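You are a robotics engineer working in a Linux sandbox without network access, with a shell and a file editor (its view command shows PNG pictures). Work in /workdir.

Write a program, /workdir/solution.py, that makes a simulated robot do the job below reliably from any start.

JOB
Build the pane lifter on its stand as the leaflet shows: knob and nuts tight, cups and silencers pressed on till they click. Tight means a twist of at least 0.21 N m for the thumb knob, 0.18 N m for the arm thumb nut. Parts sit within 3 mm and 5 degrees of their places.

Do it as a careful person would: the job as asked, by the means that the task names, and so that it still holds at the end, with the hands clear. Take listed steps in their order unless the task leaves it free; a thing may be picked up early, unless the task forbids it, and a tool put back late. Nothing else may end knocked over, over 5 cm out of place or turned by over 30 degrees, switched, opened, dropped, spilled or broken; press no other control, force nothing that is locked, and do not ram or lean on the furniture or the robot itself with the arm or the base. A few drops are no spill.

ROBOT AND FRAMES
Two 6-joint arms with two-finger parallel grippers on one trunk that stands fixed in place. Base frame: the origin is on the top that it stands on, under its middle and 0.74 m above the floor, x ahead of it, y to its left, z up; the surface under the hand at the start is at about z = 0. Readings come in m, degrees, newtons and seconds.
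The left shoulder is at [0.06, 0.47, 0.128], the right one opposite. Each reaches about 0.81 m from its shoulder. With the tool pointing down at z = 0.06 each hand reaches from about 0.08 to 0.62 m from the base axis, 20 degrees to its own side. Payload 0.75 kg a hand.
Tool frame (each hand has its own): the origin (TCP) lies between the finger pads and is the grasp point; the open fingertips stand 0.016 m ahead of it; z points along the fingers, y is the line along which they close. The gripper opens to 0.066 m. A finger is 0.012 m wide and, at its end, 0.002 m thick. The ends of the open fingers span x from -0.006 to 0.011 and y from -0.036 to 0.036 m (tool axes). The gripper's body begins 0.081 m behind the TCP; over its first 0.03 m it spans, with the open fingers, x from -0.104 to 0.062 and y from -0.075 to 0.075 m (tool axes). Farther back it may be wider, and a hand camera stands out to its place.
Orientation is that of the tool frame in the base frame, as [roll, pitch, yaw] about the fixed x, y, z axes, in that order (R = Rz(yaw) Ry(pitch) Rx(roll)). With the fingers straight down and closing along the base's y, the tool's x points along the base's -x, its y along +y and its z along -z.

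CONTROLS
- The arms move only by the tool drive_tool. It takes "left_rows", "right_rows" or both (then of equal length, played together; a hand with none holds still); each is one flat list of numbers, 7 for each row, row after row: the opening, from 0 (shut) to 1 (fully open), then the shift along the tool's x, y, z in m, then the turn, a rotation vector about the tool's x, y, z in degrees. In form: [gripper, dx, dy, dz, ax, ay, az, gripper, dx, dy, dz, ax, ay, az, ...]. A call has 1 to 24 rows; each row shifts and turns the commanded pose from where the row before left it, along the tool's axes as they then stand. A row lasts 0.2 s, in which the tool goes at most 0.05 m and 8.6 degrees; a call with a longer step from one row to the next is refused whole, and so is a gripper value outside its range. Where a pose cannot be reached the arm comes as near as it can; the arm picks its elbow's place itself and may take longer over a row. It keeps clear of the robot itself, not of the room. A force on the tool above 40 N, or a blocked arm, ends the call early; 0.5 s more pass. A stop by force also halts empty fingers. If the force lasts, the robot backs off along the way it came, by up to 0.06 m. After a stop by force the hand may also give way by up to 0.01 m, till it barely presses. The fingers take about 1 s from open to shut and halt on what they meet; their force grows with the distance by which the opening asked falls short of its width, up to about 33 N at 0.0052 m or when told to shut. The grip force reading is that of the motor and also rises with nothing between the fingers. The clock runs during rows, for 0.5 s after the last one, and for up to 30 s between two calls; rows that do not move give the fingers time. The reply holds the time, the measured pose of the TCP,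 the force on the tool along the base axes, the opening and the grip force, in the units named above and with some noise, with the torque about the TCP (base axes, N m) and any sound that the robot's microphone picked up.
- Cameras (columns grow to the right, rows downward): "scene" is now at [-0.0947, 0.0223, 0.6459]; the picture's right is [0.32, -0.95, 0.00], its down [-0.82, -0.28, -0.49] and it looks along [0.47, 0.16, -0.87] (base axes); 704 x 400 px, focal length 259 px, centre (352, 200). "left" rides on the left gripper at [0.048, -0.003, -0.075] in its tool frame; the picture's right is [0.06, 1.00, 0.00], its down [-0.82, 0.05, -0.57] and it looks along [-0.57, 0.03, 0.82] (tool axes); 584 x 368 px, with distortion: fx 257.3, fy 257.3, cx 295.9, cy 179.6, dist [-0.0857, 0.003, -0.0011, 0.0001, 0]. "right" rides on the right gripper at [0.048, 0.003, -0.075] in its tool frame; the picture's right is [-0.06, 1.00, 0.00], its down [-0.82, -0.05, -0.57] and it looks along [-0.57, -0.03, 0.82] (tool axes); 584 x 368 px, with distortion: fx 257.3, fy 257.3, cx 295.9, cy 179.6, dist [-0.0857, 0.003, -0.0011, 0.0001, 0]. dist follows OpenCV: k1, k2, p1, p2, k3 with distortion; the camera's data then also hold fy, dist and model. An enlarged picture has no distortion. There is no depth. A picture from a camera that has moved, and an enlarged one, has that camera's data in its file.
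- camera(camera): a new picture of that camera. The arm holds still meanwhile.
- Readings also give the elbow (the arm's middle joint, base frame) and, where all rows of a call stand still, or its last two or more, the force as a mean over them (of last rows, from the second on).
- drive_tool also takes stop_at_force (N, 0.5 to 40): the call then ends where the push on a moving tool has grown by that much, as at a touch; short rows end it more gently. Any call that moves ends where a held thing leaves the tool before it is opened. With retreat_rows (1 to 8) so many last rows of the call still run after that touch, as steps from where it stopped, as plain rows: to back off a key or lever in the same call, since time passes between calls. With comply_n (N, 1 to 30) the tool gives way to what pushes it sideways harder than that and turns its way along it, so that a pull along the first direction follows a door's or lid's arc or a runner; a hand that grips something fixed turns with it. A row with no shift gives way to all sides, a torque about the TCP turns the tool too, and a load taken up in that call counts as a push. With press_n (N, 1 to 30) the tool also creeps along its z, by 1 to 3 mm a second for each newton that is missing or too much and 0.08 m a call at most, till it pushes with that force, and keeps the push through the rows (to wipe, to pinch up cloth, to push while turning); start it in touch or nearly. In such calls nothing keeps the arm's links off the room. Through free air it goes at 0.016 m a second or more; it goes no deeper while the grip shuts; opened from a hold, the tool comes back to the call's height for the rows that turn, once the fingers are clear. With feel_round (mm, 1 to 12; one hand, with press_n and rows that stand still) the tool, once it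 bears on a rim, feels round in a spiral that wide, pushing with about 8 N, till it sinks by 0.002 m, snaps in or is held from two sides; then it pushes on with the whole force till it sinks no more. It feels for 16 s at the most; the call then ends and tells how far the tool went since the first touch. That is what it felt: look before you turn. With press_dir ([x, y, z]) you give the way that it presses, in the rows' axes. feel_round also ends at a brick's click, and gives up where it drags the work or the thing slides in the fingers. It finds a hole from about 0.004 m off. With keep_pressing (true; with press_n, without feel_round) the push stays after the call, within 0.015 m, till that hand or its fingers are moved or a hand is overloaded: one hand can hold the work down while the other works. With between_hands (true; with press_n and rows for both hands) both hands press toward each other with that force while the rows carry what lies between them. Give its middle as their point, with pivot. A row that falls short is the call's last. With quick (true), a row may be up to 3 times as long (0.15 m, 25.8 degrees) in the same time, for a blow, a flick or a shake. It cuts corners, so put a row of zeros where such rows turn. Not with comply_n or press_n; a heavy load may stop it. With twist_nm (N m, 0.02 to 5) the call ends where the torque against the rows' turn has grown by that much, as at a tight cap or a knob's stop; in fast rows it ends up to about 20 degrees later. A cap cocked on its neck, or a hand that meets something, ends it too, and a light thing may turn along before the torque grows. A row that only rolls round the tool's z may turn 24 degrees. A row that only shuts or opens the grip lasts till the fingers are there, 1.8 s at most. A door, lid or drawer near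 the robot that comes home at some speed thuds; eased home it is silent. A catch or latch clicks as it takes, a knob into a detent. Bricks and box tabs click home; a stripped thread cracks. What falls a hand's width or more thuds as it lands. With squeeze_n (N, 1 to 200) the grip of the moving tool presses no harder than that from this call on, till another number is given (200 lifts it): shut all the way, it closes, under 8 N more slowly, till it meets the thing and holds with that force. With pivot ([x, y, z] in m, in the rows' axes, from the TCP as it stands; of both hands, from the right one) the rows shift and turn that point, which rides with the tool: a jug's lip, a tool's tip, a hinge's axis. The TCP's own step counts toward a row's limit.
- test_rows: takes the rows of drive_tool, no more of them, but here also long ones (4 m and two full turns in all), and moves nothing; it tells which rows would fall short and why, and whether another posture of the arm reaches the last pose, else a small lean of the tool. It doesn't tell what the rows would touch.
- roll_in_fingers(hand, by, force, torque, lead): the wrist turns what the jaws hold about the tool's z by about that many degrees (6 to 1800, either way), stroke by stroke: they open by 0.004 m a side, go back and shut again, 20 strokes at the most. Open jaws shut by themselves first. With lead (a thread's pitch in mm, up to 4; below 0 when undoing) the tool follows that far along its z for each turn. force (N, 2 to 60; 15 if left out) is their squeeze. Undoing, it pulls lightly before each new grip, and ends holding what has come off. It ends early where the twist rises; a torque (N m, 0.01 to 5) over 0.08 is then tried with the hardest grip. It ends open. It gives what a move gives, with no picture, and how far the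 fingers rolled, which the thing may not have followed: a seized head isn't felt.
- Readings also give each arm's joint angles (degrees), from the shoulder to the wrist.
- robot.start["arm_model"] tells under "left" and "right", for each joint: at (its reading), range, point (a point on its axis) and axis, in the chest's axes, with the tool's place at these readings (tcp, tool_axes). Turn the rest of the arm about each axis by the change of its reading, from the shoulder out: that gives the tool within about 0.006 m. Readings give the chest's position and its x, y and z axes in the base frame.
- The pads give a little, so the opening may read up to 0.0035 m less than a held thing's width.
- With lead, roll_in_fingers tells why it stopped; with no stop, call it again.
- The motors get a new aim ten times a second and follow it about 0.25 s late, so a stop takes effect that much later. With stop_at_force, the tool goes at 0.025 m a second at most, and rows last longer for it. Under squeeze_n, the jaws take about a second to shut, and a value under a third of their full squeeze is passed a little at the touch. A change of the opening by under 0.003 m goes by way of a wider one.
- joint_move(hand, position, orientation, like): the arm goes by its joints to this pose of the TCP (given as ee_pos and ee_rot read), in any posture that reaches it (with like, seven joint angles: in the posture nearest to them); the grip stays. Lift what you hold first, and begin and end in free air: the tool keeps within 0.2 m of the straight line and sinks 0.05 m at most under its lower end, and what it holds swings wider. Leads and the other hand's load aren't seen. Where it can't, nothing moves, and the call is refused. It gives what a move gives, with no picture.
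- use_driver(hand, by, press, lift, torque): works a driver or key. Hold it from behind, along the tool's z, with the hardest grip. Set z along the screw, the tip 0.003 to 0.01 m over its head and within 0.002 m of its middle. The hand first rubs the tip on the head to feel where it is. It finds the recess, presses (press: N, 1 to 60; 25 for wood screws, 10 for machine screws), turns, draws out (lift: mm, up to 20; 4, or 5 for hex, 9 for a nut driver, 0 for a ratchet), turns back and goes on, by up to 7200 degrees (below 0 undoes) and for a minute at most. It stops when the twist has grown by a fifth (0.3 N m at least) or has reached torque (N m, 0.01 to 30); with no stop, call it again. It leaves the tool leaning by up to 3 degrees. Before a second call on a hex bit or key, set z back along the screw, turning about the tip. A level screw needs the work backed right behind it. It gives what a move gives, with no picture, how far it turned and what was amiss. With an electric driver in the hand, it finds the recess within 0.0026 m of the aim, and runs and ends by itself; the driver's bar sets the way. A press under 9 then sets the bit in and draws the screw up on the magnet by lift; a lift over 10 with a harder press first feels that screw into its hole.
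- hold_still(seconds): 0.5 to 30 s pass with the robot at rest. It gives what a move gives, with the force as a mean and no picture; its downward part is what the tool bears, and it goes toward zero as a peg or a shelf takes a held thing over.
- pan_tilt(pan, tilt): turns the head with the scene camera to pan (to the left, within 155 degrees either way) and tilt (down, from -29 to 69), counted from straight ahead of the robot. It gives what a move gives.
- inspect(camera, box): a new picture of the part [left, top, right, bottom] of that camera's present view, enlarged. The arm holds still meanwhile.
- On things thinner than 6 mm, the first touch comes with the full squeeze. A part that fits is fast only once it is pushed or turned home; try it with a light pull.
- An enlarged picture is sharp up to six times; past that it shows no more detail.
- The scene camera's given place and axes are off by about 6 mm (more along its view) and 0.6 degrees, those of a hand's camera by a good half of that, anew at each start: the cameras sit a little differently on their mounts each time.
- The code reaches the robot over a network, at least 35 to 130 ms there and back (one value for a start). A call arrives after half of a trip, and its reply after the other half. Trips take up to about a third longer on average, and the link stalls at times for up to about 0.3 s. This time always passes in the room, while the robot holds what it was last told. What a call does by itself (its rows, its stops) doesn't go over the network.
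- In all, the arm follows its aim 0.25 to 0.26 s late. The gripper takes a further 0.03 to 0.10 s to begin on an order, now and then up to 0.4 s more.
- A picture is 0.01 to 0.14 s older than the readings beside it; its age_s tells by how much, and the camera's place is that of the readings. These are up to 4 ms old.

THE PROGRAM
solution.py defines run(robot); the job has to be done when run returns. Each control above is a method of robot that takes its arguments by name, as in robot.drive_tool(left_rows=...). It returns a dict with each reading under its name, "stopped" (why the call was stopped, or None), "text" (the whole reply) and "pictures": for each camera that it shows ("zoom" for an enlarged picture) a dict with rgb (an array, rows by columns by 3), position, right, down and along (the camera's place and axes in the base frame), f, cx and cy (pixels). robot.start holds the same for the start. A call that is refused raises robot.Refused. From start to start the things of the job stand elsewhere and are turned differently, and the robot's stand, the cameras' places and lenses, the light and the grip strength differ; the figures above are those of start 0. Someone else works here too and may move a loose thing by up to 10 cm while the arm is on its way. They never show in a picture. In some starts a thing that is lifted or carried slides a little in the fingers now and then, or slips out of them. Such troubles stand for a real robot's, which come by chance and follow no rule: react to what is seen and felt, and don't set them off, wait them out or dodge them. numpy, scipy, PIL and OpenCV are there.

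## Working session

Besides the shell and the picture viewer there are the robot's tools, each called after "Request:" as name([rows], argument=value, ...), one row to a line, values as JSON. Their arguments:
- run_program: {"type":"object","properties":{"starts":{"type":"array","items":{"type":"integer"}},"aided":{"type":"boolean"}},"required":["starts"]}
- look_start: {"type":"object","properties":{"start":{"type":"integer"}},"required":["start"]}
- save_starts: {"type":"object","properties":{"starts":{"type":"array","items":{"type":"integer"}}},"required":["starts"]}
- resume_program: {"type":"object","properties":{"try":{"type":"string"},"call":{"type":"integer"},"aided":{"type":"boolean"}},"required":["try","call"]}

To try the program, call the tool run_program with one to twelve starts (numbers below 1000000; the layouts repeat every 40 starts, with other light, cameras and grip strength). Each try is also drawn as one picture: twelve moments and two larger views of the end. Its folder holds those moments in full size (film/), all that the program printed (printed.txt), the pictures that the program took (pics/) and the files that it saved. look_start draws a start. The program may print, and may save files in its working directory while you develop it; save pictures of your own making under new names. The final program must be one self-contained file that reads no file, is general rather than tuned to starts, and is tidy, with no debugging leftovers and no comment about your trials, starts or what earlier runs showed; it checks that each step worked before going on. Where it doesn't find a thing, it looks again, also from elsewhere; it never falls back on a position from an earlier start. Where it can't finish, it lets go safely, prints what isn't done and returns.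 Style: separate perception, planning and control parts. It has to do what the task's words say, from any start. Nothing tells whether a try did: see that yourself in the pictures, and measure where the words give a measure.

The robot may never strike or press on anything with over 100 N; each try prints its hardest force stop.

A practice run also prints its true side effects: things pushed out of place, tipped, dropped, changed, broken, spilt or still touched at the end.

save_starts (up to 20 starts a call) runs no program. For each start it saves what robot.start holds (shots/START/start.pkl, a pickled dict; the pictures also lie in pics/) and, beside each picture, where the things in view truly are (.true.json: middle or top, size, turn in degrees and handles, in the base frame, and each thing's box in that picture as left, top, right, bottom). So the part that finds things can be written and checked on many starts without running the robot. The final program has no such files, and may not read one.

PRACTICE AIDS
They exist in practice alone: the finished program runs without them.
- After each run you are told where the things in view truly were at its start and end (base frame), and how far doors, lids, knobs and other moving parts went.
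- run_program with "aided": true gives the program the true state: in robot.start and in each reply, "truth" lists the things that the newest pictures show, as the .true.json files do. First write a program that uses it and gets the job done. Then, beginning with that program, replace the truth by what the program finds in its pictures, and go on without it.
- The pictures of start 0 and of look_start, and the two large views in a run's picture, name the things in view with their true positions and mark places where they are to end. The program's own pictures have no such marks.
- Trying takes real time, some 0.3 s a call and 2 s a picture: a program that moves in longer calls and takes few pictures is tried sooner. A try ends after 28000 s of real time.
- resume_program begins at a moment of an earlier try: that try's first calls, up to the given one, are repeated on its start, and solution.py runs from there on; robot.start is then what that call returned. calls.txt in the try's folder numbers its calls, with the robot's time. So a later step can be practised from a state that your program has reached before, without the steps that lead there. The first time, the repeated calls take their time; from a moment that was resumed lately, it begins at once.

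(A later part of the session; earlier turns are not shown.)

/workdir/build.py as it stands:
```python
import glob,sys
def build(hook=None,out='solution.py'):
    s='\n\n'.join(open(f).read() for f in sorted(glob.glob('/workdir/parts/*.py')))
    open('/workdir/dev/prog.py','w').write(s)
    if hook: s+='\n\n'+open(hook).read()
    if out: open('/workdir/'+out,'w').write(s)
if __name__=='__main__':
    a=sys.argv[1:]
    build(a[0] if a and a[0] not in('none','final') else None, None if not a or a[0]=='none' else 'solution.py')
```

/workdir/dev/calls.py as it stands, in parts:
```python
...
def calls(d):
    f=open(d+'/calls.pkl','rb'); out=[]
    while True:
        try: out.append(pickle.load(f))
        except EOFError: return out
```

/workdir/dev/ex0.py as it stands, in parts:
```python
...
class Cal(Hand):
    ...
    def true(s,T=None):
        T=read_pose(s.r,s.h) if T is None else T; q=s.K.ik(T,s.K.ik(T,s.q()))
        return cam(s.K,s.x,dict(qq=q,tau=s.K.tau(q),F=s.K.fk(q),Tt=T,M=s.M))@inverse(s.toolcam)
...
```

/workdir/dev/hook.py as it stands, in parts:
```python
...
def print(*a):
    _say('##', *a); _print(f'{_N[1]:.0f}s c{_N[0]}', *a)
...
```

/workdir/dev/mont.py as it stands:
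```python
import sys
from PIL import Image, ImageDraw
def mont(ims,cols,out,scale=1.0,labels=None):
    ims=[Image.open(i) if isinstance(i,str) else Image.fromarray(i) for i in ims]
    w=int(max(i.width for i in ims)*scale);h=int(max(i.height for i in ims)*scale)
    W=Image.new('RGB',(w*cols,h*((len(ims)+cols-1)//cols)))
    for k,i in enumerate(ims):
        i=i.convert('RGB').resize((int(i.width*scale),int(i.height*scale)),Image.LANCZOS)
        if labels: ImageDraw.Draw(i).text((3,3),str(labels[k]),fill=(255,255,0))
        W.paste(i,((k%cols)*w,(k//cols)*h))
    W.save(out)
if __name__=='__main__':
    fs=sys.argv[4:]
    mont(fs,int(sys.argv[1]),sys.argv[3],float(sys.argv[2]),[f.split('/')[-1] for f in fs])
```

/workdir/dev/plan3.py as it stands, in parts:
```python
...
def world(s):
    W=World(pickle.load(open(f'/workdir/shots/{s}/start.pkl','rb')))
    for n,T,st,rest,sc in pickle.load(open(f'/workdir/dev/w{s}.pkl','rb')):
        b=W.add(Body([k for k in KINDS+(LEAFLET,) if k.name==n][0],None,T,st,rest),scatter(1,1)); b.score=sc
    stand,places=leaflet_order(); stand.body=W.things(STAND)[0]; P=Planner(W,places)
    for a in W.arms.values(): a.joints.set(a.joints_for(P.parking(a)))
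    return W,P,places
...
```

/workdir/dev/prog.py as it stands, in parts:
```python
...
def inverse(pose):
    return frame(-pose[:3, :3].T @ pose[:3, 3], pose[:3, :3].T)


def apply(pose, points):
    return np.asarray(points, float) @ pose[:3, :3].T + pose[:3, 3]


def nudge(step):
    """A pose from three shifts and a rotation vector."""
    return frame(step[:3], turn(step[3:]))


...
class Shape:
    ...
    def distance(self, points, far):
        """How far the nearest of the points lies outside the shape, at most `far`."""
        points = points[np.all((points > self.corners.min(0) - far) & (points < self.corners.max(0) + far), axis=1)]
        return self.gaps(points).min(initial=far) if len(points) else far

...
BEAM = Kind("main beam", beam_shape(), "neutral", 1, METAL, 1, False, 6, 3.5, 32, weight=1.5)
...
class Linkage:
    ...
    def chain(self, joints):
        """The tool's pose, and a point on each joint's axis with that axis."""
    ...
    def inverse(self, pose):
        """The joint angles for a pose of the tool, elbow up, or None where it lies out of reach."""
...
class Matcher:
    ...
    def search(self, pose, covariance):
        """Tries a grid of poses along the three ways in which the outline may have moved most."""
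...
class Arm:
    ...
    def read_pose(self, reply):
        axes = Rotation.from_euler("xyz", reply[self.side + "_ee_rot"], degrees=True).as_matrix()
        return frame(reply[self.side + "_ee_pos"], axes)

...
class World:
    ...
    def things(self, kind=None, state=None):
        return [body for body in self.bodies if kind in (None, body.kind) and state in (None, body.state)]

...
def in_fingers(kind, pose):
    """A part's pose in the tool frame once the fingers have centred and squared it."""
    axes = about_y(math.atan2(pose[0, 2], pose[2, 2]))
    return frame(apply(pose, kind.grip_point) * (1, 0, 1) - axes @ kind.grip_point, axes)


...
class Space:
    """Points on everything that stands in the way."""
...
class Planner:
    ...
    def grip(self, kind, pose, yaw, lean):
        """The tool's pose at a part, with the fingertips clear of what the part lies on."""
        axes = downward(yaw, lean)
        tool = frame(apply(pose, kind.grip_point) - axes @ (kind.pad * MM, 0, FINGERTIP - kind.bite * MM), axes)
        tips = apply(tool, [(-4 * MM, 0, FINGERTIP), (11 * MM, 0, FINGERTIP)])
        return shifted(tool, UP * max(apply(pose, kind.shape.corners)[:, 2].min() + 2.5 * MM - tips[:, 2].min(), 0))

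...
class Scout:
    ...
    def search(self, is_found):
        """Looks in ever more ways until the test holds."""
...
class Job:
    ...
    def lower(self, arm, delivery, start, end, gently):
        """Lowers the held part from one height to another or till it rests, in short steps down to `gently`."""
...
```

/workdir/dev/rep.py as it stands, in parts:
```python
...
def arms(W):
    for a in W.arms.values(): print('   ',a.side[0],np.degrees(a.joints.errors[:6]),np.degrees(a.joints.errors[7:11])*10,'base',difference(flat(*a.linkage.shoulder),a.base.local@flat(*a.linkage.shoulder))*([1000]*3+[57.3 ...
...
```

```bash
cd /workdir; cp -r parts parts_037; cat dev/sub.py; cat dev/mock.py | head -70; cat dev/plan3.py | head -30; grep -n "grip_point\|\.width\|\.span\|\.bite\|\.pad\|opening(\|in_fingers\|\.grip(" parts/*.py | grep -v "arm.width" | cut -c1-60 | wc -l
```

```text
def sub(p,*pairs):
    p='/workdir/parts/'+p; s=open(p).read()
    for a,b in zip(pairs[::2],pairs[1::2]):
        assert a in s,a
        s=s.replace(a,b)
    open(p,'w').write(s)
def between(p,a,b,new):
    p='/workdir/parts/'+p; s=open(p).read(); i=s.index(a); j=s.index(b,i) if b else len(s)
    open(p,'w').write(s[:i]+new+s[j:])
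"""smoke test of the job layer: ideal arms, no pictures, random faults"""
import sys, pickle, time, os
exec(open('/workdir/dev/prog.py').read())
s, p = sys.argv[1], float(sys.argv[2]); rng = np.random.default_rng(int(sys.argv[3]) if len(sys.argv) > 3 else 0)
class Fake:
    class Refused(Exception): pass
    def __init__(f):
        f.start = pickle.load(open(f'/workdir/shots/{s}/start.pkl', 'rb')); f.cmd = {}; f.q = {}; f.w = {}; f.strokes = 0; f.floor = None; f.t = 0
    def setup(f):
        for a in W.arms.values(): f.cmd[a.side] = a.linkage.forward(a.readings); f.q[a.side] = a.readings.copy(); f.w[a.side] = 0.066
    def settle(f, side):
        a = W.arms[side]; q = a.linkage.inverse(f.cmd[side])
        if q is None: print('UNREACHABLE'); return
        q = q - Hand.SAG * a.linkage.weight(q); w = q - f.q[side]; play = Hand.PLAY + Hand.PLAY_PER_LOAD * np.abs(a.linkage.weight(q))
        q = f.q[side] + np.sign(w) * np.maximum(np.abs(w) - play, 0); T = a.linkage.forward(q)
        if f.floor is not None and a.held:
            h = (T @ a.held.local)[2, 3]
            if h < f.floor: q = a.linkage.inverse(shifted(T, UP * (f.floor - h)))
        f.q[side] = q
    def reply(f, stopped=None, heard=None):
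        r = dict(stopped=stopped, heard=heard, time=f.t); f.t += 1
        for side, a in W.arms.items():
            T = a.linkage.forward(f.q[side])
            if a.held and rng.random() < p / 10: f.w[side] = 0.0; r['stopped'] = 'the held thing left the tool'; lost.append(a.held)
            r.update({side + '_ee_pos': T[:3, 3], side + '_ee_rot': Rotation.from_matrix(T[:3, :3]).as_euler('xyz', degrees=True), side + '_joint angles': a.linkage.to_readings(f.q[side]), side + '_gripper_width': f.w[side], side + '_ft_force': [0, 0, 0]})
            if a.held and a.held.kind in (CUP, SILENCER) and rng.random() < 0.3: r['heard'] = 'snap'
        if rng.random() < p / 20: r['stopped'] = 'force'
        return r
    def joint_move(f, hand, position, orientation, like):
        f.cmd[hand] = frame(position, Rotation.from_euler('xyz', orientation, degrees=True).as_matrix()); f.settle(hand); return f.reply()
    def drive_tool(f, left_rows=None, right_rows=None, twist_nm=None):
        side = 'left' if left_rows else 'right'; rows = np.reshape(left_rows or right_rows, (-1, 7)); a = W.arms[side]
        assert len(rows) <= 24 and np.all(np.linalg.norm(rows[:, 1:4], axis=1) <= 0.05) and 0 <= rows[:, 0].min() and rows[:, 0].max() <= 1
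        for r in rows:
            assert np.linalg.norm(r[4:]) <= (24 if not r[1:6].any() else 8.6), r
            f.cmd[side] = f.cmd[side] @ nudge(np.r_[r[1:4], np.radians(r[4:])])
        if len(rows) == 24 and np.abs(rows[:, 1:4]).max() < 0.005 and rng.random() < 0.6: f.floor = None
        f.settle(side)
        if rows[-1, 0] > 0: f.w[side] = rows[-1, 0] * 0.066
        elif not a.held:
            near = [b for b in W.bodies if b.kind.count and np.linalg.norm(b.grip_point() - apply(a.tool(), UP * 0.01)) < 0.02]
            f.w[side] = min(near, key=lambda b: np.linalg.norm(b.grip_point() - a.tool()[:3, 3])).kind.width if near else 0.0
        if twist_nm:
            f.strokes += 1
            if f.strokes % 3 == 0:
                f.cmd[side] = f.cmd[side] @ flat(0, 0, 0, -1); f.settle(side); return f.reply('the torque grew')
        return f.reply()
    def pan_tilt(f, **k): return f.reply()
F = Fake(); lost = []
init = Job.__init__
def _init(J, robot):
    global W, JOB
    init(J, robot); W = J.world; JOB = J; F.setup()
    for n, T, st, rest, sc in pickle.load(open(f'/workdir/dev/w{s}.pkl', 'rb')):
        b = W.add(Body([k for k in KINDS + (LEAFLET,) if k.name == n][0], None, T, st, rest), scatter(1, 1)); b.score = sc; home[b] = (T, rest)
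home = {}
Job.__init__ = _init
def look(S, arm, around=False): return {} if rng.random() < p else {b: None for b in W.bodies}
def scan(S, *a):
    S.park()
    for b, (T, rest) in list(home.items()):
        if b not in W.bodies:
            n = W.add(Body(b.kind, None, T, 'loose', rest), scatter(1, 1)); n.score = 1.5; home[n] = home.pop(b)
Scout.look = look; Scout.scan = scan; Scout.calibrate = lambda *a: None; Hand.twist = lambda H: rng.random()
ent = Job.enter
def enter(J, arm, d, entry, end, enough):
    F.floor = d.place.seat()[2, 3] + entry if rng.random() < 0.4 else None
    try: ent(J, arm, d, entry, end, enough)
    finally: F.floor = None
Job.enter = enter; Job.is_fast = lambda J, a: rng.random() < 0.7
import sys,pickle,time
exec(open('/workdir/dev/prog.py').read())
np.set_printoptions(precision=1, suppress=True, linewidth=250)
def world(s):
    W=World(pickle.load(open(f'/workdir/shots/{s}/start.pkl','rb')))
    for n,T,st,rest,sc in pickle.load(open(f'/workdir/dev/w{s}.pkl','rb')):
        b=W.add(Body([k for k in KINDS+(LEAFLET,) if k.name==n][0],None,T,st,rest),scatter(1,1)); b.score=sc
    stand,places=leaflet_order(); stand.body=W.things(STAND)[0]; P=Planner(W,places)
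    for a in W.arms.values(): a.joints.set(a.joints_for(P.parking(a)))
    return W,P,places
if __name__=='__main__':
  for s in sys.argv[1].split(','):
    W,P,places=world(s); b=W.things(BEAM)[0]; a=W.arms['left']; sp=Space(W,b); print(s,'take',P.take(b,lambda a,h:0)[0])
    for tool in P.grasps(b):
        held=inverse(tool)@b.pose(); row=[]
        for rise in (0,0.045,0.07):
            T=shifted(tool,UP*rise); q=a.joints_for(T); sh,_,el,wr=a.linkage.chain(q)[1][:4]
            row.append('%s f%.0f g%.0f rob%.0f wr%.0f load%.0f ua%.0f'%('ok' if P.joints(a,T,1) is not None else 'J'+str(np.degrees(q).round()),1000*sp.around(finger_shape(0.044),T),1000*sp.around(GRIPPER_BODY,T),1000*(GRIPPER_BODY.distance(apply(inverse(T),sp.robot),.06)-sp.SHY),1000*(np.hypot(*(wr-sh)[:2])-0.135),1000*sp.around(b.kind.shape,T@held),1000*(b.kind.shape.distance(apply(inverse(T@held),np.linspace(sh,el,12)),.1)-.04)))
        if tool[2,2]<-0.85: print('  ',' | '.join(row[::2]),'%.1f'%P.deliver(a,places[0],in_fingers(b.kind,held),False,1)[0])
41
```

```bash
cd /workdir; awk -v a=60 -v b=100 '{c=substr($2,2)+0} c>=a&&c<=b' runs/037_start41/log.txt | cut -c1-150; cd runs/037_start41/ov; ls | sed -n 28,45p | tr '\n' ' '
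```

```text
112s c61  lower 7.0 -> -3.0: 0.3/-0.0 0.3/0.5 0.2/0.3 0.4/0.2 0.3/1.9  F [-1.6, -3.0, 14.7]
115s c65  look r F1.00 sil0.89 sil0.91 cup0.90 nut0.78 
115s c65 PICK main beam upright left [ 49.1 268.7   5.7] lean 0  cpu 26
131s c69  look l F1.00 bea0.93 arm0.82 
134s c73  look l F1.00 bea0.90 
135s c74  reach 0.4/0.3
138s c77 MOUNT main beam left [259.1  26.2  50.3]
143s c79  look l sta0.95 cup0.84 cup0.93 sle1.00 sle0.71 held [ 3.2  0.  11.6] -0.5 rx0.0 w31.8
143s c80  look l sta0.95 cup0.86 cup0.95 sil0.62 sle1.00 sle0.76 held [ 3.2  0.  11.6] -0.5 rx0.0 w31.8
143s c80 ## Setback: the main beam cannot be made out in the fingers
146s c83  look l sta1.00 cup0.95 cup0.89 sle1.00 held [ 3.2  0.  11.6] -0.5 rx0.0 w31.8
146s c83 MOUNT main beam left [259.1  26.2  50.3]
148s c85  look l sta0.98 cup0.91 cup0.89 sle1.00 sle0.76 held [ 3.2  0.  11.6] -0.5 rx0.0 w31.8
148s c86  look l sta0.97 cup0.89 cup0.89 sle1.00 sle0.76 held [ 3.2  0.  11.6] -0.5 rx0.0 w31.8
148s c86 ## Setback: the main beam cannot be made out in the fingers
152s c89  look l sta1.00 cup0.95 cup0.88 sil0.58 sle1.00 held [ 3.2  0.  11.6] -0.5 rx0.0 w31.8
152s c89  add silencer lying [-28.8 -67.2]
152s c89 PUT upright [ 80. 180.]
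160s c92  look l bea*0.89 held [ 4.2 -0.1 11.8] -22.3 rx0.2 w32.1
160s c93  look l bea*0.88 held [ 4.2 -0.1 11.8] -22.2 rx0.2 w32.1
163s c95  reach 0.8/-0.3
167s c100  lower 7.0 -> -3.0: 0.8/-0.0 0.7/0.2 0.5/-0.1 0.6/1.9 1.8/3.9  F [1.9, 4.2, 18.3]
0085.jpg 0086.jpg 0089.jpg 0092.jpg 0093.jpg 0104.jpg 0106.jpg 0110.jpg 0117.jpg 0122.jpg 0136.jpg 0146.jpg 0150.jpg 0153.jpg 0157.jpg 0164.jpg 0167.jpg 0180.jpg 
```

```bash
cd /workdir/runs/037_start41/ov; python3 /workdir/dev/mont.py 3 1 /tmp/m.png 0073.jpg 0079.jpg 0080.jpg 0089.jpg 0092.jpg 0093.jpg 2>&1 | tail -1
```

```text
(no output)
```

View /tmp/m.png

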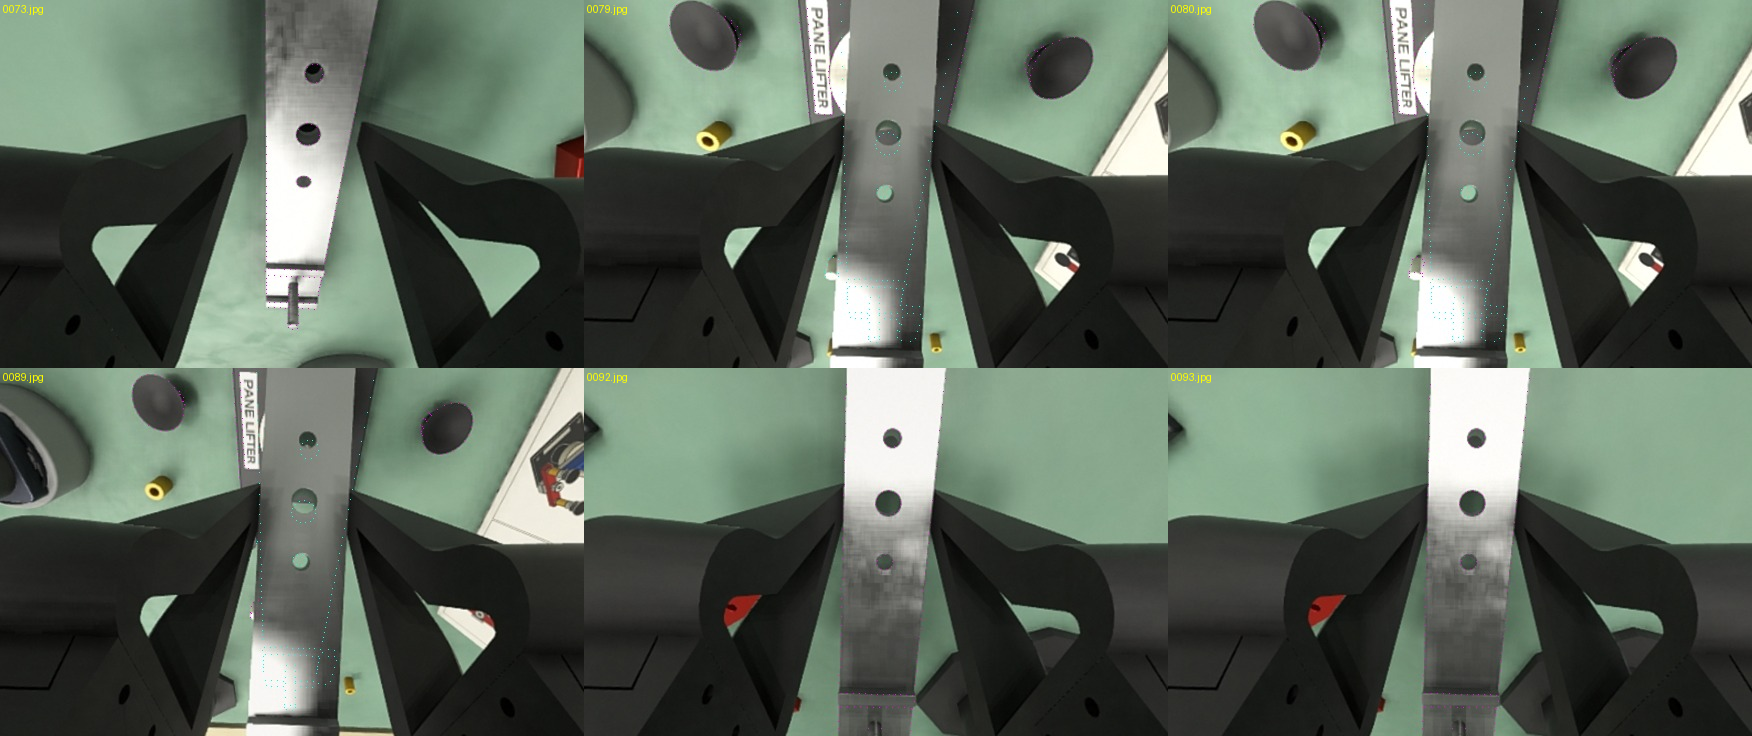

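```bash
cd /workdir; cat > dev/q2.py <<'E'
import re,glob,sys,numpy as np
for f in sorted(glob.glob('/workdir/runs/%s*/log.txt'%sys.argv[1])):
    out=[]
    for l in open(f):
        m=re.search(r'c(\d+) PICK (.*?) (upright|lying|edge|inverted).*lean (\d+)',l)
        if m: k=m.group(2).split()[-1][:3]; lean=float(m.group(4)); first=True; c=m.group(1); rest=m.group(3); continue
        h=re.search(r'\w{3}\*\d\.\d\d.*held \[(.*?)\] (\S+)',l)
        if h and first:
            first=False; p=np.array(h.group(1).split(),float); a=float(h.group(2))
            z0={'bea':11.5,'eje':11,'arm':13,'kno':12,'nut':12,'sil':12,'sle':12,'cup':-5}[k]; x0=1.5 if k in('kno','nut') else 3.5
            if rest=='upright' and (abs(abs(a)-lean)>2.5 or abs(p[0]-x0)>2.5 or abs(p[2]-z0)>2.8): out.append('c%s %s da%.0f dx%.1f dz%.1f'%(c,k,abs(a)-lean,p[0]-x0,p[2]-z0))
    print(f.split('/')[3],'; '.join(out))
E
python3 dev/q2.py 03[367]
```

```text
033_start0 c196 kno da3 dx0.0 dz-1.0; c437 nut da4 dx0.4 dz0.5
033_start11 c328 nut da5 dx1.1 dz-1.0; c594 sil da8 dx-2.7 dz2.8
033_start18 
033_start8 c64 bea da22 dx0.3 dz0.1; c158 kno da2 dx-2.7 dz-0.5; c378 nut da4 dx1.4 dz-1.9
036_start1 
036_start10 
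036_start12 
036_start2 c381 nut da4 dx-1.1 dz0.4; c408 nut da5 dx0.7 dz0.3; c490 nut da5 dx0.1 dz2.6; c518 nut da5 dx0.1 dz-0.3; c776 sil da4 dx0.3 dz0.8
036_start3 
036_start4 c346 nut da4 dx-0.9 dz0.6
036_start5 c92 bea da3 dx-0.7 dz-1.2; c501 nut da5 dx0.5 dz-1.5
036_start6 c63 nut da3 dx0.4 dz0.2; c281 arm da0 dx-2.6 dz0.3
036_start7 c500 nut da5 dx-0.4 dz0.3; c651 sil da-1 dx-0.9 dz3.9
036_start9 
037_start0 c968 cup da-1 dx2.6 dz-0.5
037_start12 
037_start13 c40 arm da1 dx0.0 dz4.3; c95 bea da0 dx2.6 dz-0.8; c636 sil da3 dx-1.5 dz1.1
037_start14 c304 nut da3 dx0.1 dz0.4; c406 nut da4 dx0.5 dz0.5; c539 sil da-0 dx3.3 dz-0.3
037_start17 
037_start19 
037_start41 c37 sil da0 dx-2.6 dz1.0; c65 bea da22 dx0.7 dz0.3; c461 nut da0 dx-2.9 dz1.2
037_start43 c123 bea da14 dx1.1 dz1.6; c327 arm da3 dx1.7 dz-0.1; c750 sil da0 dx1.1 dz3.2
037_start47 c699 sle da1 dx-3.0 dz1.8
037_start49 c60 bea da20 dx-1.0 dz0.4
037_start50 c308 arm da-1 dx3.1 dz0.1; c663 sle da1 dx-0.7 dz2.8; c738 sle da1 dx-3.0 dz1.6
037_start8 c63 bea da10 dx0.7 dz0.5
```

```bash
cd /workdir; python3 build.py none; cat dev/calls.py; cat > dev/q3.py <<'E'
import sys,re
sys.argv=sys.argv[:1]+sys.argv[1:]
exec(open('/workdir/dev/plan3.py').read().split("if __name__")[0])
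def load(run):
    f=open(f'/workdir/runs/{run}/calls.pkl','rb'); C=[]
    while True:
        try: C.append(pickle.load(f))
        except EOFError: return C
for run in sys.argv[1:]:
    s=int(run.split('start')[1])%40; W,P,places=world(s); C=load(run)
    L=open(f'/workdir/runs/{run}/log.txt').read()
    m=re.search(r'c(\d+) MOUNT main beam (\w+)',L); c0=int(m.group(1)); side=m.group(2); a=W.arms[side]
    da=re.search(r'bea\*.*held \[.*?\] (\S+)',L).group(1); lean=re.search(r'PICK main beam.*lean (\d+)',L).group(1)
    sp=Space(W,W.things(BEAM)[0]); held=in_fingers(BEAM,inverse(P.grip(BEAM,np.eye(4),0,0)))
    T=a.read_pose(C[c0-1][3]); print(run,side,'lean',lean,'seen',da)
    for c in C[c0:c0+4]:
        if c[1]!='drive_tool': continue
        rows=np.reshape(c[2][side+'_rows'],(-1,7)); out=[]
        for r in rows:
            T=T@nudge(np.r_[r[1:4],np.radians(r[4:])]); q=a.linkage.inverse(T); sh,_,el,wr=a.linkage.chain(q)[1][:4]; B=inverse(T@held)
            out.append('%.0f|%.0f,%.0f,%.0f z%.0f'%(np.degrees(np.linalg.norm(r[4:]))/57.3,1000*BEAM.shape.distance(apply(B,sp.robot),.2),1000*BEAM.shape.distance(apply(B,sp.points),.2),1000*BEAM.shape.distance(apply(B,np.linspace(sh,el,12)),.3),1000*apply(T@held,BEAM.shape.corners)[:,2].min()))
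        print('  c',c[0],' '.join(out),c[3][side+'_ft_force'],c[3][side+'_grasp_force'])
E
cd dev; OMP_NUM_THREADS=1 python3 q3.py 033_start8 037_start8 037_start41 037_start43 037_start49 037_start0 037_start13 037_start19
```

```text
import pickle,re,json,glob,numpy as np
def calls(d):
    f=open(d+'/calls.pkl','rb'); out=[]
    while True:
        try: out.append(pickle.load(f))
        except EOFError: return outTraceback (most recent call last):
  File "/workdir/dev/q3.py", line 10, in <module>
    s=int(run.split('start')[1])%40; W,P,places=world(s); C=load(run)
                                                            ~~~~^^^^^
  File "/workdir/dev/q3.py", line 5, in load
    f=open(f'/workdir/runs/{run}/calls.pkl','rb'); C=[]
FileNotFoundError: [Errno 2] No such file or directory: '/workdir/runs/033_start8/calls.pkl'
```

```bash
cd /workdir/dev; OMP_NUM_THREADS=1 python3 q3.py 037_start8 037_start41 037_start43 037_start49 037_start0 037_start13 037_start19 037_start14 037_start47 037_start50
```

```text
037_start8 left lean 0 seen 9.8
  c 75 1|7,7,108 z17 0|12,12,108 z32 0|27,27,108 z47 [1.0, -2.0, -8.6] 33.1
  c 76 1|37,37,109 z66 0|36,36,109 z85 0|37,37,109 z104 0|37,37,109 z104 0|37,37,109 z104 0|37,37,109 z104 6|61,61,134 z108 6|86,86,159 z113 6|85,85,183 z117 6|84,84,205 z121 6|86,86,225 z125 6|93,80,243 z128 6|102,84,256 z132 6|110,87,266 z134 6|117,80,265 z137 6|124,75,256 z139 6|131,50,245 z141 6|133,47,228 z142 6|134,48,211 z144 6|126,49,188 z145 6|125,50,164 z145 6|125,50,165 z146 6|131,49,182 z146 6|155,49,192 z145 [-5.1, 9.2, -6.4] 33.3
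  c 77 6|175,48,202 z143 6|190,46,203 z141 6|197,45,202 z139 6|197,43,201 z137 6|192,40,194 z134 6|181,38,179 z131 6|181,35,181 z128 0|181,35,181 z128 0|181,35,181 z128 [-8.4, 11.6, -5.9] 32.6
037_start41 left lean 0 seen -22.3
  c 77 1|2,2,104 z15 0|9,9,89 z30 0|24,24,75 z45 [-0.5, -0.7, -12.6] 29.3
  c 78 0|26,26,75 z64 0|26,26,76 z84 0|27,27,76 z104 0|27,27,76 z104 0|27,27,76 z104 3|52,52,104 z116 2|68,68,131 z126 2|45,45,152 z135 2|54,54,164 z141 2|57,57,170 z144 2|84,84,179 z145 2|104,75,185 z144 2|129,51,184 z140 2|162,44,190 z134 2|196,34,195 z126 0|196,34,195 z126 0|196,34,194 z126 [-5.7, 13.9, -6.1] 29.5
037_start43 left lean 0 seen -14.4
  c 136 1|0,0,98 z15 0|10,10,83 z30 0|22,22,80 z45 [0.2, -0.6, -12.2] 31.1
  c 137 0|20,20,79 z62 1|43,43,105 z74 0|67,67,127 z86 0|79,74,142 z97 0|89,79,151 z107 0|103,62,158 z114 0|120,69,165 z121 0|138,74,165 z125 0|155,78,173 z129 0|170,66,178 z131 0|191,46,185 z131 0|200,38,189 z130 0|200,37,186 z128 0|200,34,192 z124 0|200,34,192 z124 0|200,34,192 z124 [-11.7, 13.0, -7.0] 30.5
037_start49 left lean 0 seen -20.0
  c 70 1|3,3,89 z13 0|17,17,79 z28 0|22,22,79 z43 [0.3, -0.6, -10.6] 23.1
  c 71 0|24,24,78 z61 5|29,29,96 z66 5|40,35,114 z71 5|57,31,131 z77 5|71,37,148 z83 5|76,42,161 z89 5|83,47,170 z95 5|88,51,174 z100 5|96,50,180 z105 5|107,50,182 z109 5|116,36,180 z113 5|124,26,180 z117 5|131,28,179 z120 5|135,30,177 z121 5|139,32,173 z123 5|146,32,167 z123 5|154,33,177 z124 5|164,33,195 z124 5|177,33,204 z124 0|177,33,204 z124 0|177,33,204 z124 [-9.3, 9.5, -5.7] 23.7
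037_start0 left lean 0 seen 0.1
  c 49 1|37,22,125 z16 0|38,22,123 z32 0|38,34,124 z47 [2.1, -1.0, -9.8] 32.8
  c 50 0|48,34,125 z66 0|62,37,126 z85 0|62,57,127 z105 0|62,57,127 z105 0|62,57,127 z105 6|70,56,122 z105 6|82,58,153 z107 6|87,60,180 z110 6|92,62,205 z112 6|96,64,226 z115 6|98,66,244 z117 6|100,67,257 z119 6|101,71,267 z121 6|100,73,273 z122 6|99,63,272 z123 6|95,58,270 z124 6|91,40,267 z124 6|94,35,260 z125 6|103,36,246 z126 6|110,37,234 z126 6|126,37,213 z127 6|135,38,193 z127 6|128,38,168 z128 6|134,38,175 z128 [-5.1, 7.4, -5.8] 33.5
  c 51 6|154,38,190 z128 6|174,38,198 z128 6|188,38,202 z128 6|196,38,206 z128 6|199,37,205 z128 6|195,37,200 z128 6|183,36,191 z128 6|173,35,187 z128 6|180,34,185 z127 6|191,33,209 z127 0|191,33,209 z127 0|191,33,209 z127 [-7.8, 9.0, -4.7] 32.4
037_start13 left lean 0 seen -0.1
  c 105 1|139,53,225 z19 0|139,53,224 z34 0|139,54,228 z49 [0.1, -1.5, -9.4] 27.0
  c 106 1|137,54,230 z66 4|150,54,238 z66 4|162,50,248 z65 4|175,47,253 z68 4|187,42,260 z71 4|197,36,267 z74 4|200,30,271 z77 4|200,29,271 z79 4|200,31,274 z82 4|200,34,276 z84 4|200,36,276 z87 4|200,39,276 z89 4|200,41,275 z91 4|200,43,272 z94 4|200,46,268 z96 4|200,48,263 z98 4|200,50,257 z100 4|200,51,250 z102 4|200,53,242 z104 4|200,55,232 z105 4|192,57,224 z107 4|180,59,219 z109 4|173,60,206 z110 4|168,62,193 z112 [-9.8, 8.7, -5.2] 26.8
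  c 107 4|169,63,186 z113 4|170,65,179 z115 4|180,66,180 z116 4|193,66,189 z117 4|200,66,197 z118 4|200,68,194 z119 4|200,70,199 z120 4|200,66,204 z121 4|200,58,206 z122 4|200,58,202 z123 4|200,55,199 z123 4|200,46,195 z124 4|200,37,196 z125 4|200,29,194 z125 4|200,30,191 z125 4|200,30,187 z126 4|200,31,181 z126 4|200,31,175 z126 4|200,32,170 z127 4|200,32,167 z127 4|200,32,163 z127 0|200,32,163 z127 0|200,32,164 z127 [-0.8, 1.0, -1.3] 27.1
037_start19 left lean 0 seen 0.3
  c 48 1|83,77,168 z19 0|83,77,165 z34 0|83,77,166 z49 [1.0, -1.6, -9.5] 33.0
  c 49 0|84,77,165 z67 1|105,54,176 z58 7|99,49,201 z62 7|88,49,223 z66 7|89,55,239 z69 7|97,40,250 z73 7|106,27,264 z76 7|112,30,270 z80 7|114,33,272 z83 7|113,36,273 z86 7|107,40,270 z89 7|98,43,263 z93 7|94,46,257 z96 7|106,49,242 z99 7|124,54,226 z101 7|131,60,203 z104 7|110,55,180 z106 7|104,45,154 z109 7|102,48,167 z112 7|111,50,181 z114 7|123,53,185 z117 7|128,56,191 z120 7|130,54,192 z122 7|126,51,188 z125 [-0.2, -0.9, -10.3] 33.0
  c 50 7|116,46,180 z127 7|112,49,172 z130 7|112,65,156 z133 1|121,54,161 z127 0|136,42,168 z131 0|152,38,169 z134 0|167,39,171 z135 0|184,40,175 z134 0|197,38,166 z133 0|200,36,168 z130 0|200,32,167 z126 0|200,28,157 z121 0|200,28,157 z121 0|200,28,157 z121 [-10.7, 16.5, -6.8] 33.1
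037_start14 left lean 0 seen 0.8
  c 51 1|136,45,215 z15 0|137,46,216 z30 0|138,46,214 z45 [2.1, -1.6, -9.7] 32.1
  c 52 0|136,46,217 z62 4|126,41,209 z62 4|116,37,200 z62 4|110,37,190 z65 4|106,37,184 z67 4|107,38,171 z70 4|108,41,158 z73 4|107,45,163 z75 4|112,49,176 z77 4|120,54,179 z80 4|132,58,190 z82 4|144,62,194 z85 4|155,54,197 z87 4|164,46,204 z89 4|171,48,209 z92 4|178,41,209 z94 4|183,38,206 z96 4|187,40,207 z99 4|188,32,208 z101 4|188,24,207 z103 4|187,17,205 z105 4|185,17,201 z108 4|180,19,197 z110 4|175,21,191 z112 [-7.4, 7.8, -4.9] 31.6
  c 53 4|171,23,184 z114 4|175,25,180 z116 4|179,27,185 z118 4|184,29,198 z120 4|195,31,210 z123 0|195,31,210 z123 0|195,31,210 z123 [-7.7, 8.5, -5.0] 32.1
037_start47 left lean 0 seen 0.1
  c 73 1|152,85,222 z22 0|151,86,223 z37 0|151,86,219 z52 [1.7, 0.1, -9.2] 33.1
  c 74 0|149,85,217 z70 1|133,93,213 z66 4|164,67,233 z73 4|188,56,247 z77 4|200,57,262 z82 4|200,62,269 z86 4|200,66,277 z90 4|200,60,276 z94 4|200,58,274 z99 4|200,59,269 z103 4|184,57,264 z108 4|172,61,255 z113 4|174,66,238 z118 4|160,72,223 z123 4|132,77,199 z127 4|120,82,175 z132 1|129,70,179 z127 0|142,56,180 z131 0|156,43,184 z134 0|173,41,179 z135 0|189,42,182 z135 0|200,42,178 z134 0|200,40,174 z132 0|200,36,174 z128 [-9.3, 15.4, -7.3] 33.1
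  c 75 0|200,32,164 z123 0|200,32,164 z123 0|200,32,164 z123 [-11.8, 17.1, -7.8] 33.0
037_start50 left lean 0 seen 0.1
  c 77 1|31,31,136 z17 0|32,32,136 z32 0|32,32,136 z47 [1.4, -0.6, -9.5] 33.6
  c 78 1|46,46,135 z67 0|65,65,135 z87 0|65,65,135 z107 0|65,65,135 z126 0|65,65,135 z146 0|65,65,135 z146 0|65,65,135 z146 3|83,83,154 z161 2|101,101,173 z174 2|119,119,190 z184 2|116,116,199 z192 2|135,135,195 z197 2|144,131,191 z199 2|174,106,186 z198 2|172,102,181 z195 2|178,96,176 z189 2|194,88,170 z181 2|200,77,164 z171 2|200,64,158 z158 2|200,49,151 z143 0|200,49,151 z143 0|200,49,151 z143 1|200,45,168 z137 [15.8, -23.2, 1.6] 33.1
```

```bash
cd /workdir/runs; ls 037_start41/film | head -14 | tr '\n' ' '; cd 037_start41/ov; ls | head -12 | tr '\n' ' '; python3 /workdir/dev/mont.py 2 1 /tmp/m.png 0069.jpg ../../037_start49/ov/0062.jpg  $(ls ../../037_start8/ov/* | sed -n 1p) $(ls | sed -n 1p) 2>&1 | tail -1; grep -n -A3 "PICK main" ../../037_start{8,43,49}/log.txt | cut -c1-140
```

```text
00_0s.png 01_35s.png 02_88s.png 03_131s.png 04_188s.png 05_271s.png 06_436s.png 07_603s.png 08_750s.png 09_875s.png 10_1078s.png 11_1241s.png 0006.jpg 0007.jpg 0008.jpg 0009.jpg 0010.jpg 0011.jpg 0012.jpg 0014.jpg 0016.jpg 0019.jpg 0021.jpg 0024.jpg ../../037_start8/log.txt:49:120s c63 PICK main beam upright left [ 91.8 280.3   5.8] lean 0  cpu 33
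../../037_start8/log.txt-50-134s c67  look l F0.91 bea0.88 arm0.92 
../../037_start8/log.txt-51-137s c71  look l F0.96 bea0.90 
../../037_start8/log.txt-52-138s c72  reach 0.4/0.4
--
../../037_start43/log.txt:71:184s c123 PICK main beam upright left [151.7 279.6   5.8] lean 0  cpu 33
../../037_start43/log.txt-72-193s c126  look l F1.00 bea0.82 cup0.75 
../../037_start43/log.txt-73-196s c130  look l F0.93 bea0.83 
../../037_start43/log.txt-74-199s c133  reach 0.9/-0.1 0.8/-0.5 0.4/-0.0
--
../../037_start49/log.txt:51:111s c60 PICK main beam upright left [251.6 387.    5.9] lean 0  cpu 25
../../037_start49/log.txt-52-124s c62  look l F0.99 bea0.86 arm0.80 arm1.00 eje0.76 cup0.80 
../../037_start49/log.txt-53-127s c66  look l F0.98 bea0.83 arm0.77 
../../037_start49/log.txt-54-128s c67  reach 0.3/0.1
```

View /tmp/m.png

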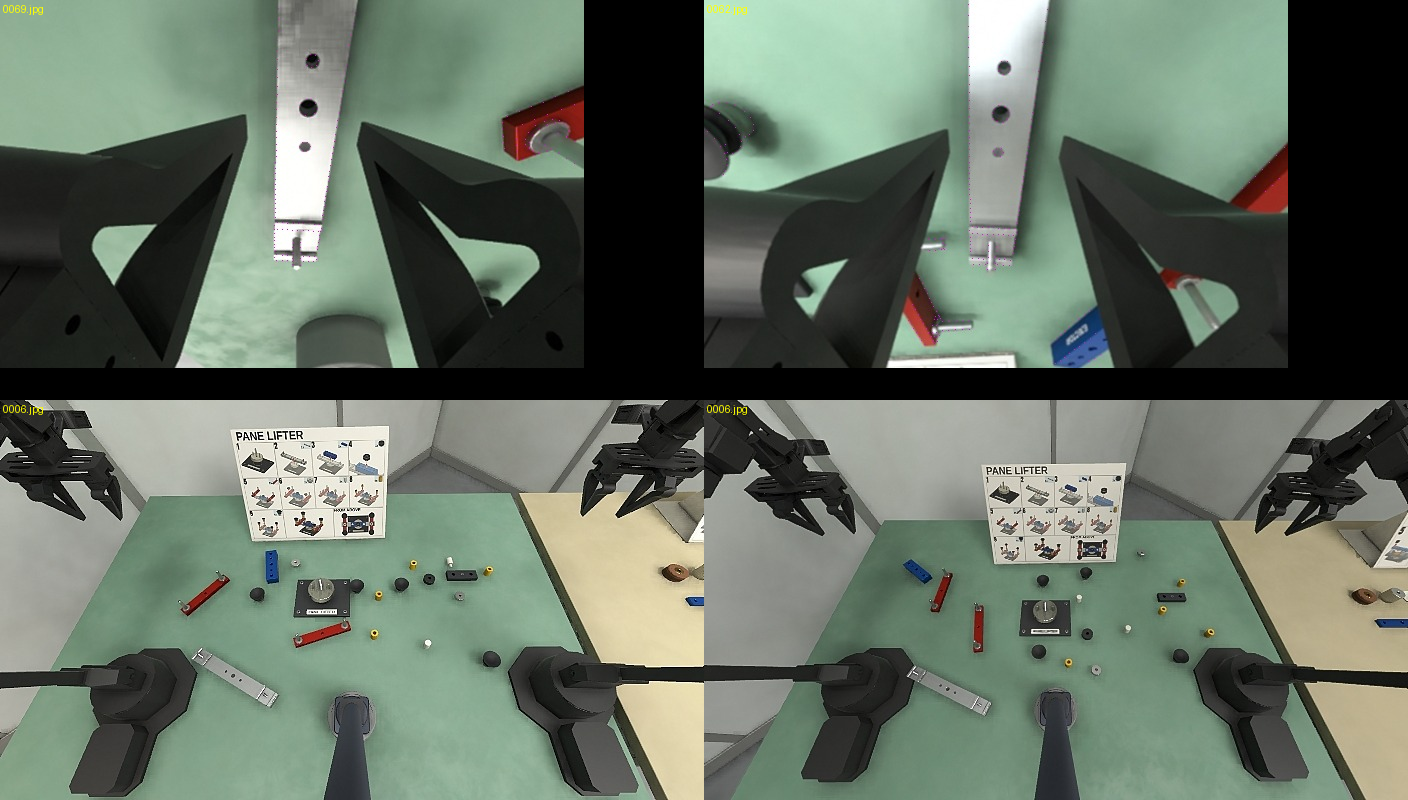

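```bash
cd /workdir; ls dev pics src start0 start0/pics | tr '\n' ' '; ls runs/037_start0 runs/037_start0/pics | head -30 | tr '\n' ' '; python3 - <<'E'
import json,glob
for s in range(20):
    for f in glob.glob(f'/workdir/shots/{s}/pics/*scene*.true.json'):
        t=json.load(open(f)); t=t if isinstance(t,list) else t.get('things',t)
        for x in t:
            if 'eject' in str(x).lower(): print(s,str(x)[:230])
E
```

```text
dev: __pycache__ a.txt b.txt ba_in.pkl ba_out.pkl cal1.pkl calls.py crop.py e1.py e2.py e3.py e4.py ent.py ent2.py ent3.py ent4.py ex0.py finger.pkl hook.py hook_steps.py hook_survey.py kin0.py lib0.py mkw.py mkw2.py mock.py mont.py ov.py plan1.py plan2.py plan3.py plot.py prog.py q1.py q2.py q3.py rep.py res.pkl s1.py s2.py s3.py s4.py s5.py s6.py s7.py s8.py shapes0.py show.py sub.py t1.py t10.py t11.py t12.py t13.py t14.py t15.py t16.py t17.py t2.py t3.py t4.py t5.py t6.py t7.py t8.py t9.py tr12.py tr13.py v1.py v2.py v3.py v4.py view0.py w0.pkl w1.pkl w10.pkl w11.pkl w12.pkl w13.pkl w14.pkl w15.pkl w16.pkl w17.pkl w18.pkl w19.pkl w2.pkl w3.pkl w4.pkl w5.pkl w6.pkl w7.pkl w8.pkl w9.pkl  pics: a.png b.png s0.png s1.png s2.png  src: __pycache__ a_geom.py  start0: pics  start0/pics: 000_left.json 000_left.png 000_right.json 000_right.png 000_scene.json 000_scene.png runs/037_start0: calls.pkl calls.txt film film.png log.txt ov pics printed.txt solution.py  runs/037_start0/pics: 000_left.json 000_left.png 000_right.json 000_right.png 000_scene.json 000_scene.png 007_scene.json 007_scene.png 008_zoom.json 008_zoom.png 009_zoom.json 009_zoom.png 010_zoom.json 010_zoom.png 011_zoom.json 011_zoom.png 012_zoom.json 012_zoom.png 0 {'name': 'vacuum ejector', 'centre': [0.374, 0.522, 0.011], 'size': [0.106, 0.032, 0.022], 'yaw': 156.0, 'tilt': 0, 'foot_top_z':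 [0.0, 0.022], 'box': [237, 123, 271, 150]}
1 {'name': 'vacuum ejector', 'centre': [0.431, 0.462, 0.011], 'size': [0.106, 0.032, 0.022], 'yaw': 52.0, 'tilt': 0, 'foot_top_z': [0.0, 0.022], 'box': [197, 74, 231, 106]}
2 {'name': 'vacuum ejector', 'centre': [0.441, 0.345, 0.011], 'size': [0.106, 0.032, 0.022], 'yaw': -64.0, 'tilt': 0, 'foot_top_z': [0.0, 0.022], 'box': [288, 95, 321, 111]}
3 {'name': 'vacuum ejector', 'centre': [0.294, 0.439, 0.011], 'size': [0.106, 0.032, 0.022], 'yaw': -82.0, 'tilt': 0, 'foot_top_z': [0.0, 0.022], 'box': [177, 147, 229, 166]}
4 {'name': 'vacuum ejector', 'centre': [0.363, 0.454, 0.011], 'size': [0.106, 0.032, 0.022], 'yaw': 151.0, 'tilt': 0, 'foot_top_z': [0.0, 0.022], 'box': [183, 124, 221, 158]}
5 {'name': 'vacuum ejector', 'centre': [0.274, 0.438, 0.011], 'size': [0.106, 0.032, 0.022], 'yaw': 159.0, 'tilt': 0, 'foot_top_z': [0.0, 0.022], 'box': [189, 180, 232, 217]}
6 {'name': 'vacuum ejector', 'centre': [0.507, 0.456, 0.011], 'size': [0.106, 0.032, 0.022], 'yaw': 162.0, 'tilt': 0, 'foot_top_z': [0.0, 0.022], 'box': [218, 120, 249, 150]}
7 {'name': 'vacuum ejector', 'centre': [0.261, 0.147, 0.011], 'size': [0.106, 0.032, 0.022], 'yaw': 27.0, 'tilt': 0, 'foot_top_z': [0.0, 0.022], 'box': [309, 184, 333, 226]}
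8 {'name': 'vacuum ejector', 'centre': [0.415, 0.234, 0.011], 'size': [0.106, 0.032, 0.022], 'yaw': -170.0, 'tilt': 0, 'foot_top_z': [0.0, 0.022], 'box': [301, 83, 316, 118]}
9 {'name': 'vacuum ejector', 'centre': [0.501, 0.47, 0.011], 'size': [0.106, 0.032, 0.022], 'yaw': -25.0, 'tilt': 0, 'foot_top_z': [0.0, 0.022], 'box': [195, 123, 229, 153]}
10 {'name': 'vacuum ejector', 'centre': [0.516, 0.415, 0.011], 'size': [0.106, 0.032, 0.022], 'yaw': 136.0, 'tilt': 0, 'foot_top_z': [0.0, 0.022], 'box': [201, 113, 243, 141]}
11 {'name': 'vacuum ejector', 'centre': [0.247, 0.466, 0.011], 'size': [0.106, 0.032, 0.022], 'yaw': -107.0, 'tilt': 0, 'foot_top_z': [0.0, 0.022], 'box': [130, 224, 180, 247]}
12 {'name': 'vacuum ejector', 'centre': [0.49, 0.139, 0.011], 'size': [0.106, 0.032, 0.022], 'yaw': 113.0, 'tilt': 0, 'foot_top_z': [0.0, 0.022], 'box': [320, 172, 354, 190]}
13 {'name': 'vacuum ejector', 'centre': [0.494, 0.326, 0.011], 'size': [0.106, 0.032, 0.022], 'yaw': -44.0, 'tilt': 0, 'foot_top_z': [0.0, 0.022], 'box': [257, 99, 296, 127]}
14 {'name': 'vacuum ejector', 'centre': [0.131, 0.258, 0.011], 'size': [0.106, 0.032, 0.022], 'yaw': -85.0, 'tilt': 0, 'foot_top_z': [0.0, 0.022], 'box': [224, 237, 278, 258]}
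15 {'name': 'vacuum ejector', 'centre': [0.442, 0.498, 0.011], 'size': [0.106, 0.032, 0.022], 'yaw': 96.0, 'tilt': 0, 'foot_top_z': [0.0, 0.022], 'box': [161, 144, 208, 159]}
16 {'name': 'vacuum ejector', 'centre': [0.478, 0.471, 0.011], 'size': [0.106, 0.032, 0.022], 'yaw': 140.0, 'tilt': 0, 'foot_top_z': [0.0, 0.022], 'box': [162, 112, 207, 147]}
17 {'name': 'vacuum ejector', 'centre': [0.241, 0.346, 0.011], 'size': [0.106, 0.032, 0.022], 'yaw': 96.0, 'tilt': 0, 'foot_top_z': [0.0, 0.022], 'box': [186, 219, 233, 238]}
18 {'name': 'vacuum ejector', 'centre': [0.595, 0.211, 0.011], 'size': [0.106, 0.032, 0.022], 'yaw': -146.0, 'tilt': 0, 'foot_top_z': [0.0, 0.022], 'box': [211, 125, 244, 157]}
19 {'name': 'vacuum ejector', 'centre': [0.452, 0.369, 0.011], 'size': [0.106, 0.032, 0.022], 'yaw': 47.0, 'tilt': 0, 'foot_top_z': [0.0, 0.022], 'box': [167, 161, 204, 188]}
```

```bash
cd /workdir; python3 - <<'E'
import json,glob,cv2,numpy as np
tiles=[]
for r in sorted(glob.glob('runs/03[67]_start*')):
    s=int(r.split('start')[1])%40
    t=json.load(open(glob.glob(f'shots/{s}/pics/*scene*.true.json')[0])); t=t if isinstance(t,list) else t.get('things',t)
    e=[x for x in t if 'eject' in x['name']][0]; best=None
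    for f in sorted(glob.glob(r+'/pics/0*zoom.json'))[:8]:
        c=json.load(open(f)); p=np.array(e['centre'])-c['position']; z=p@c['along']; u=p@c['right']/z*c['f']+c['cx']; v=p@c['down']/z*c['f']+c['cy']
        im=cv2.imread(f[:-4]+'png'); m=min(u,v,im.shape[1]-u,im.shape[0]-v)
        if best is None or m>best[0]: best=(m,im,u,v,c)
    if best is None: continue
    m,im,u,v,c=best; y=np.radians(e['yaw']); ny=np.array([-np.sin(y),np.cos(y),0])@(np.array(c['position'])-e['centre'])
    im=cv2.warpAffine(im,np.array([[2.2,0,130-2.2*u],[0,2.2,100-2.2*v]]),(260,200),flags=cv2.INTER_CUBIC)
    cv2.putText(im,f"{s} {'+y' if ny>0 else '-y'} {abs(ny):.2f}",(3,14),0,0.5,(0,0,0),1); tiles.append(im)
tiles=tiles[:18]
cv2.imwrite('/tmp/m.png',np.vstack([np.hstack(tiles[i:i+6]) for i in range(0,18,6)]))
E
```

```text
(no output)
```

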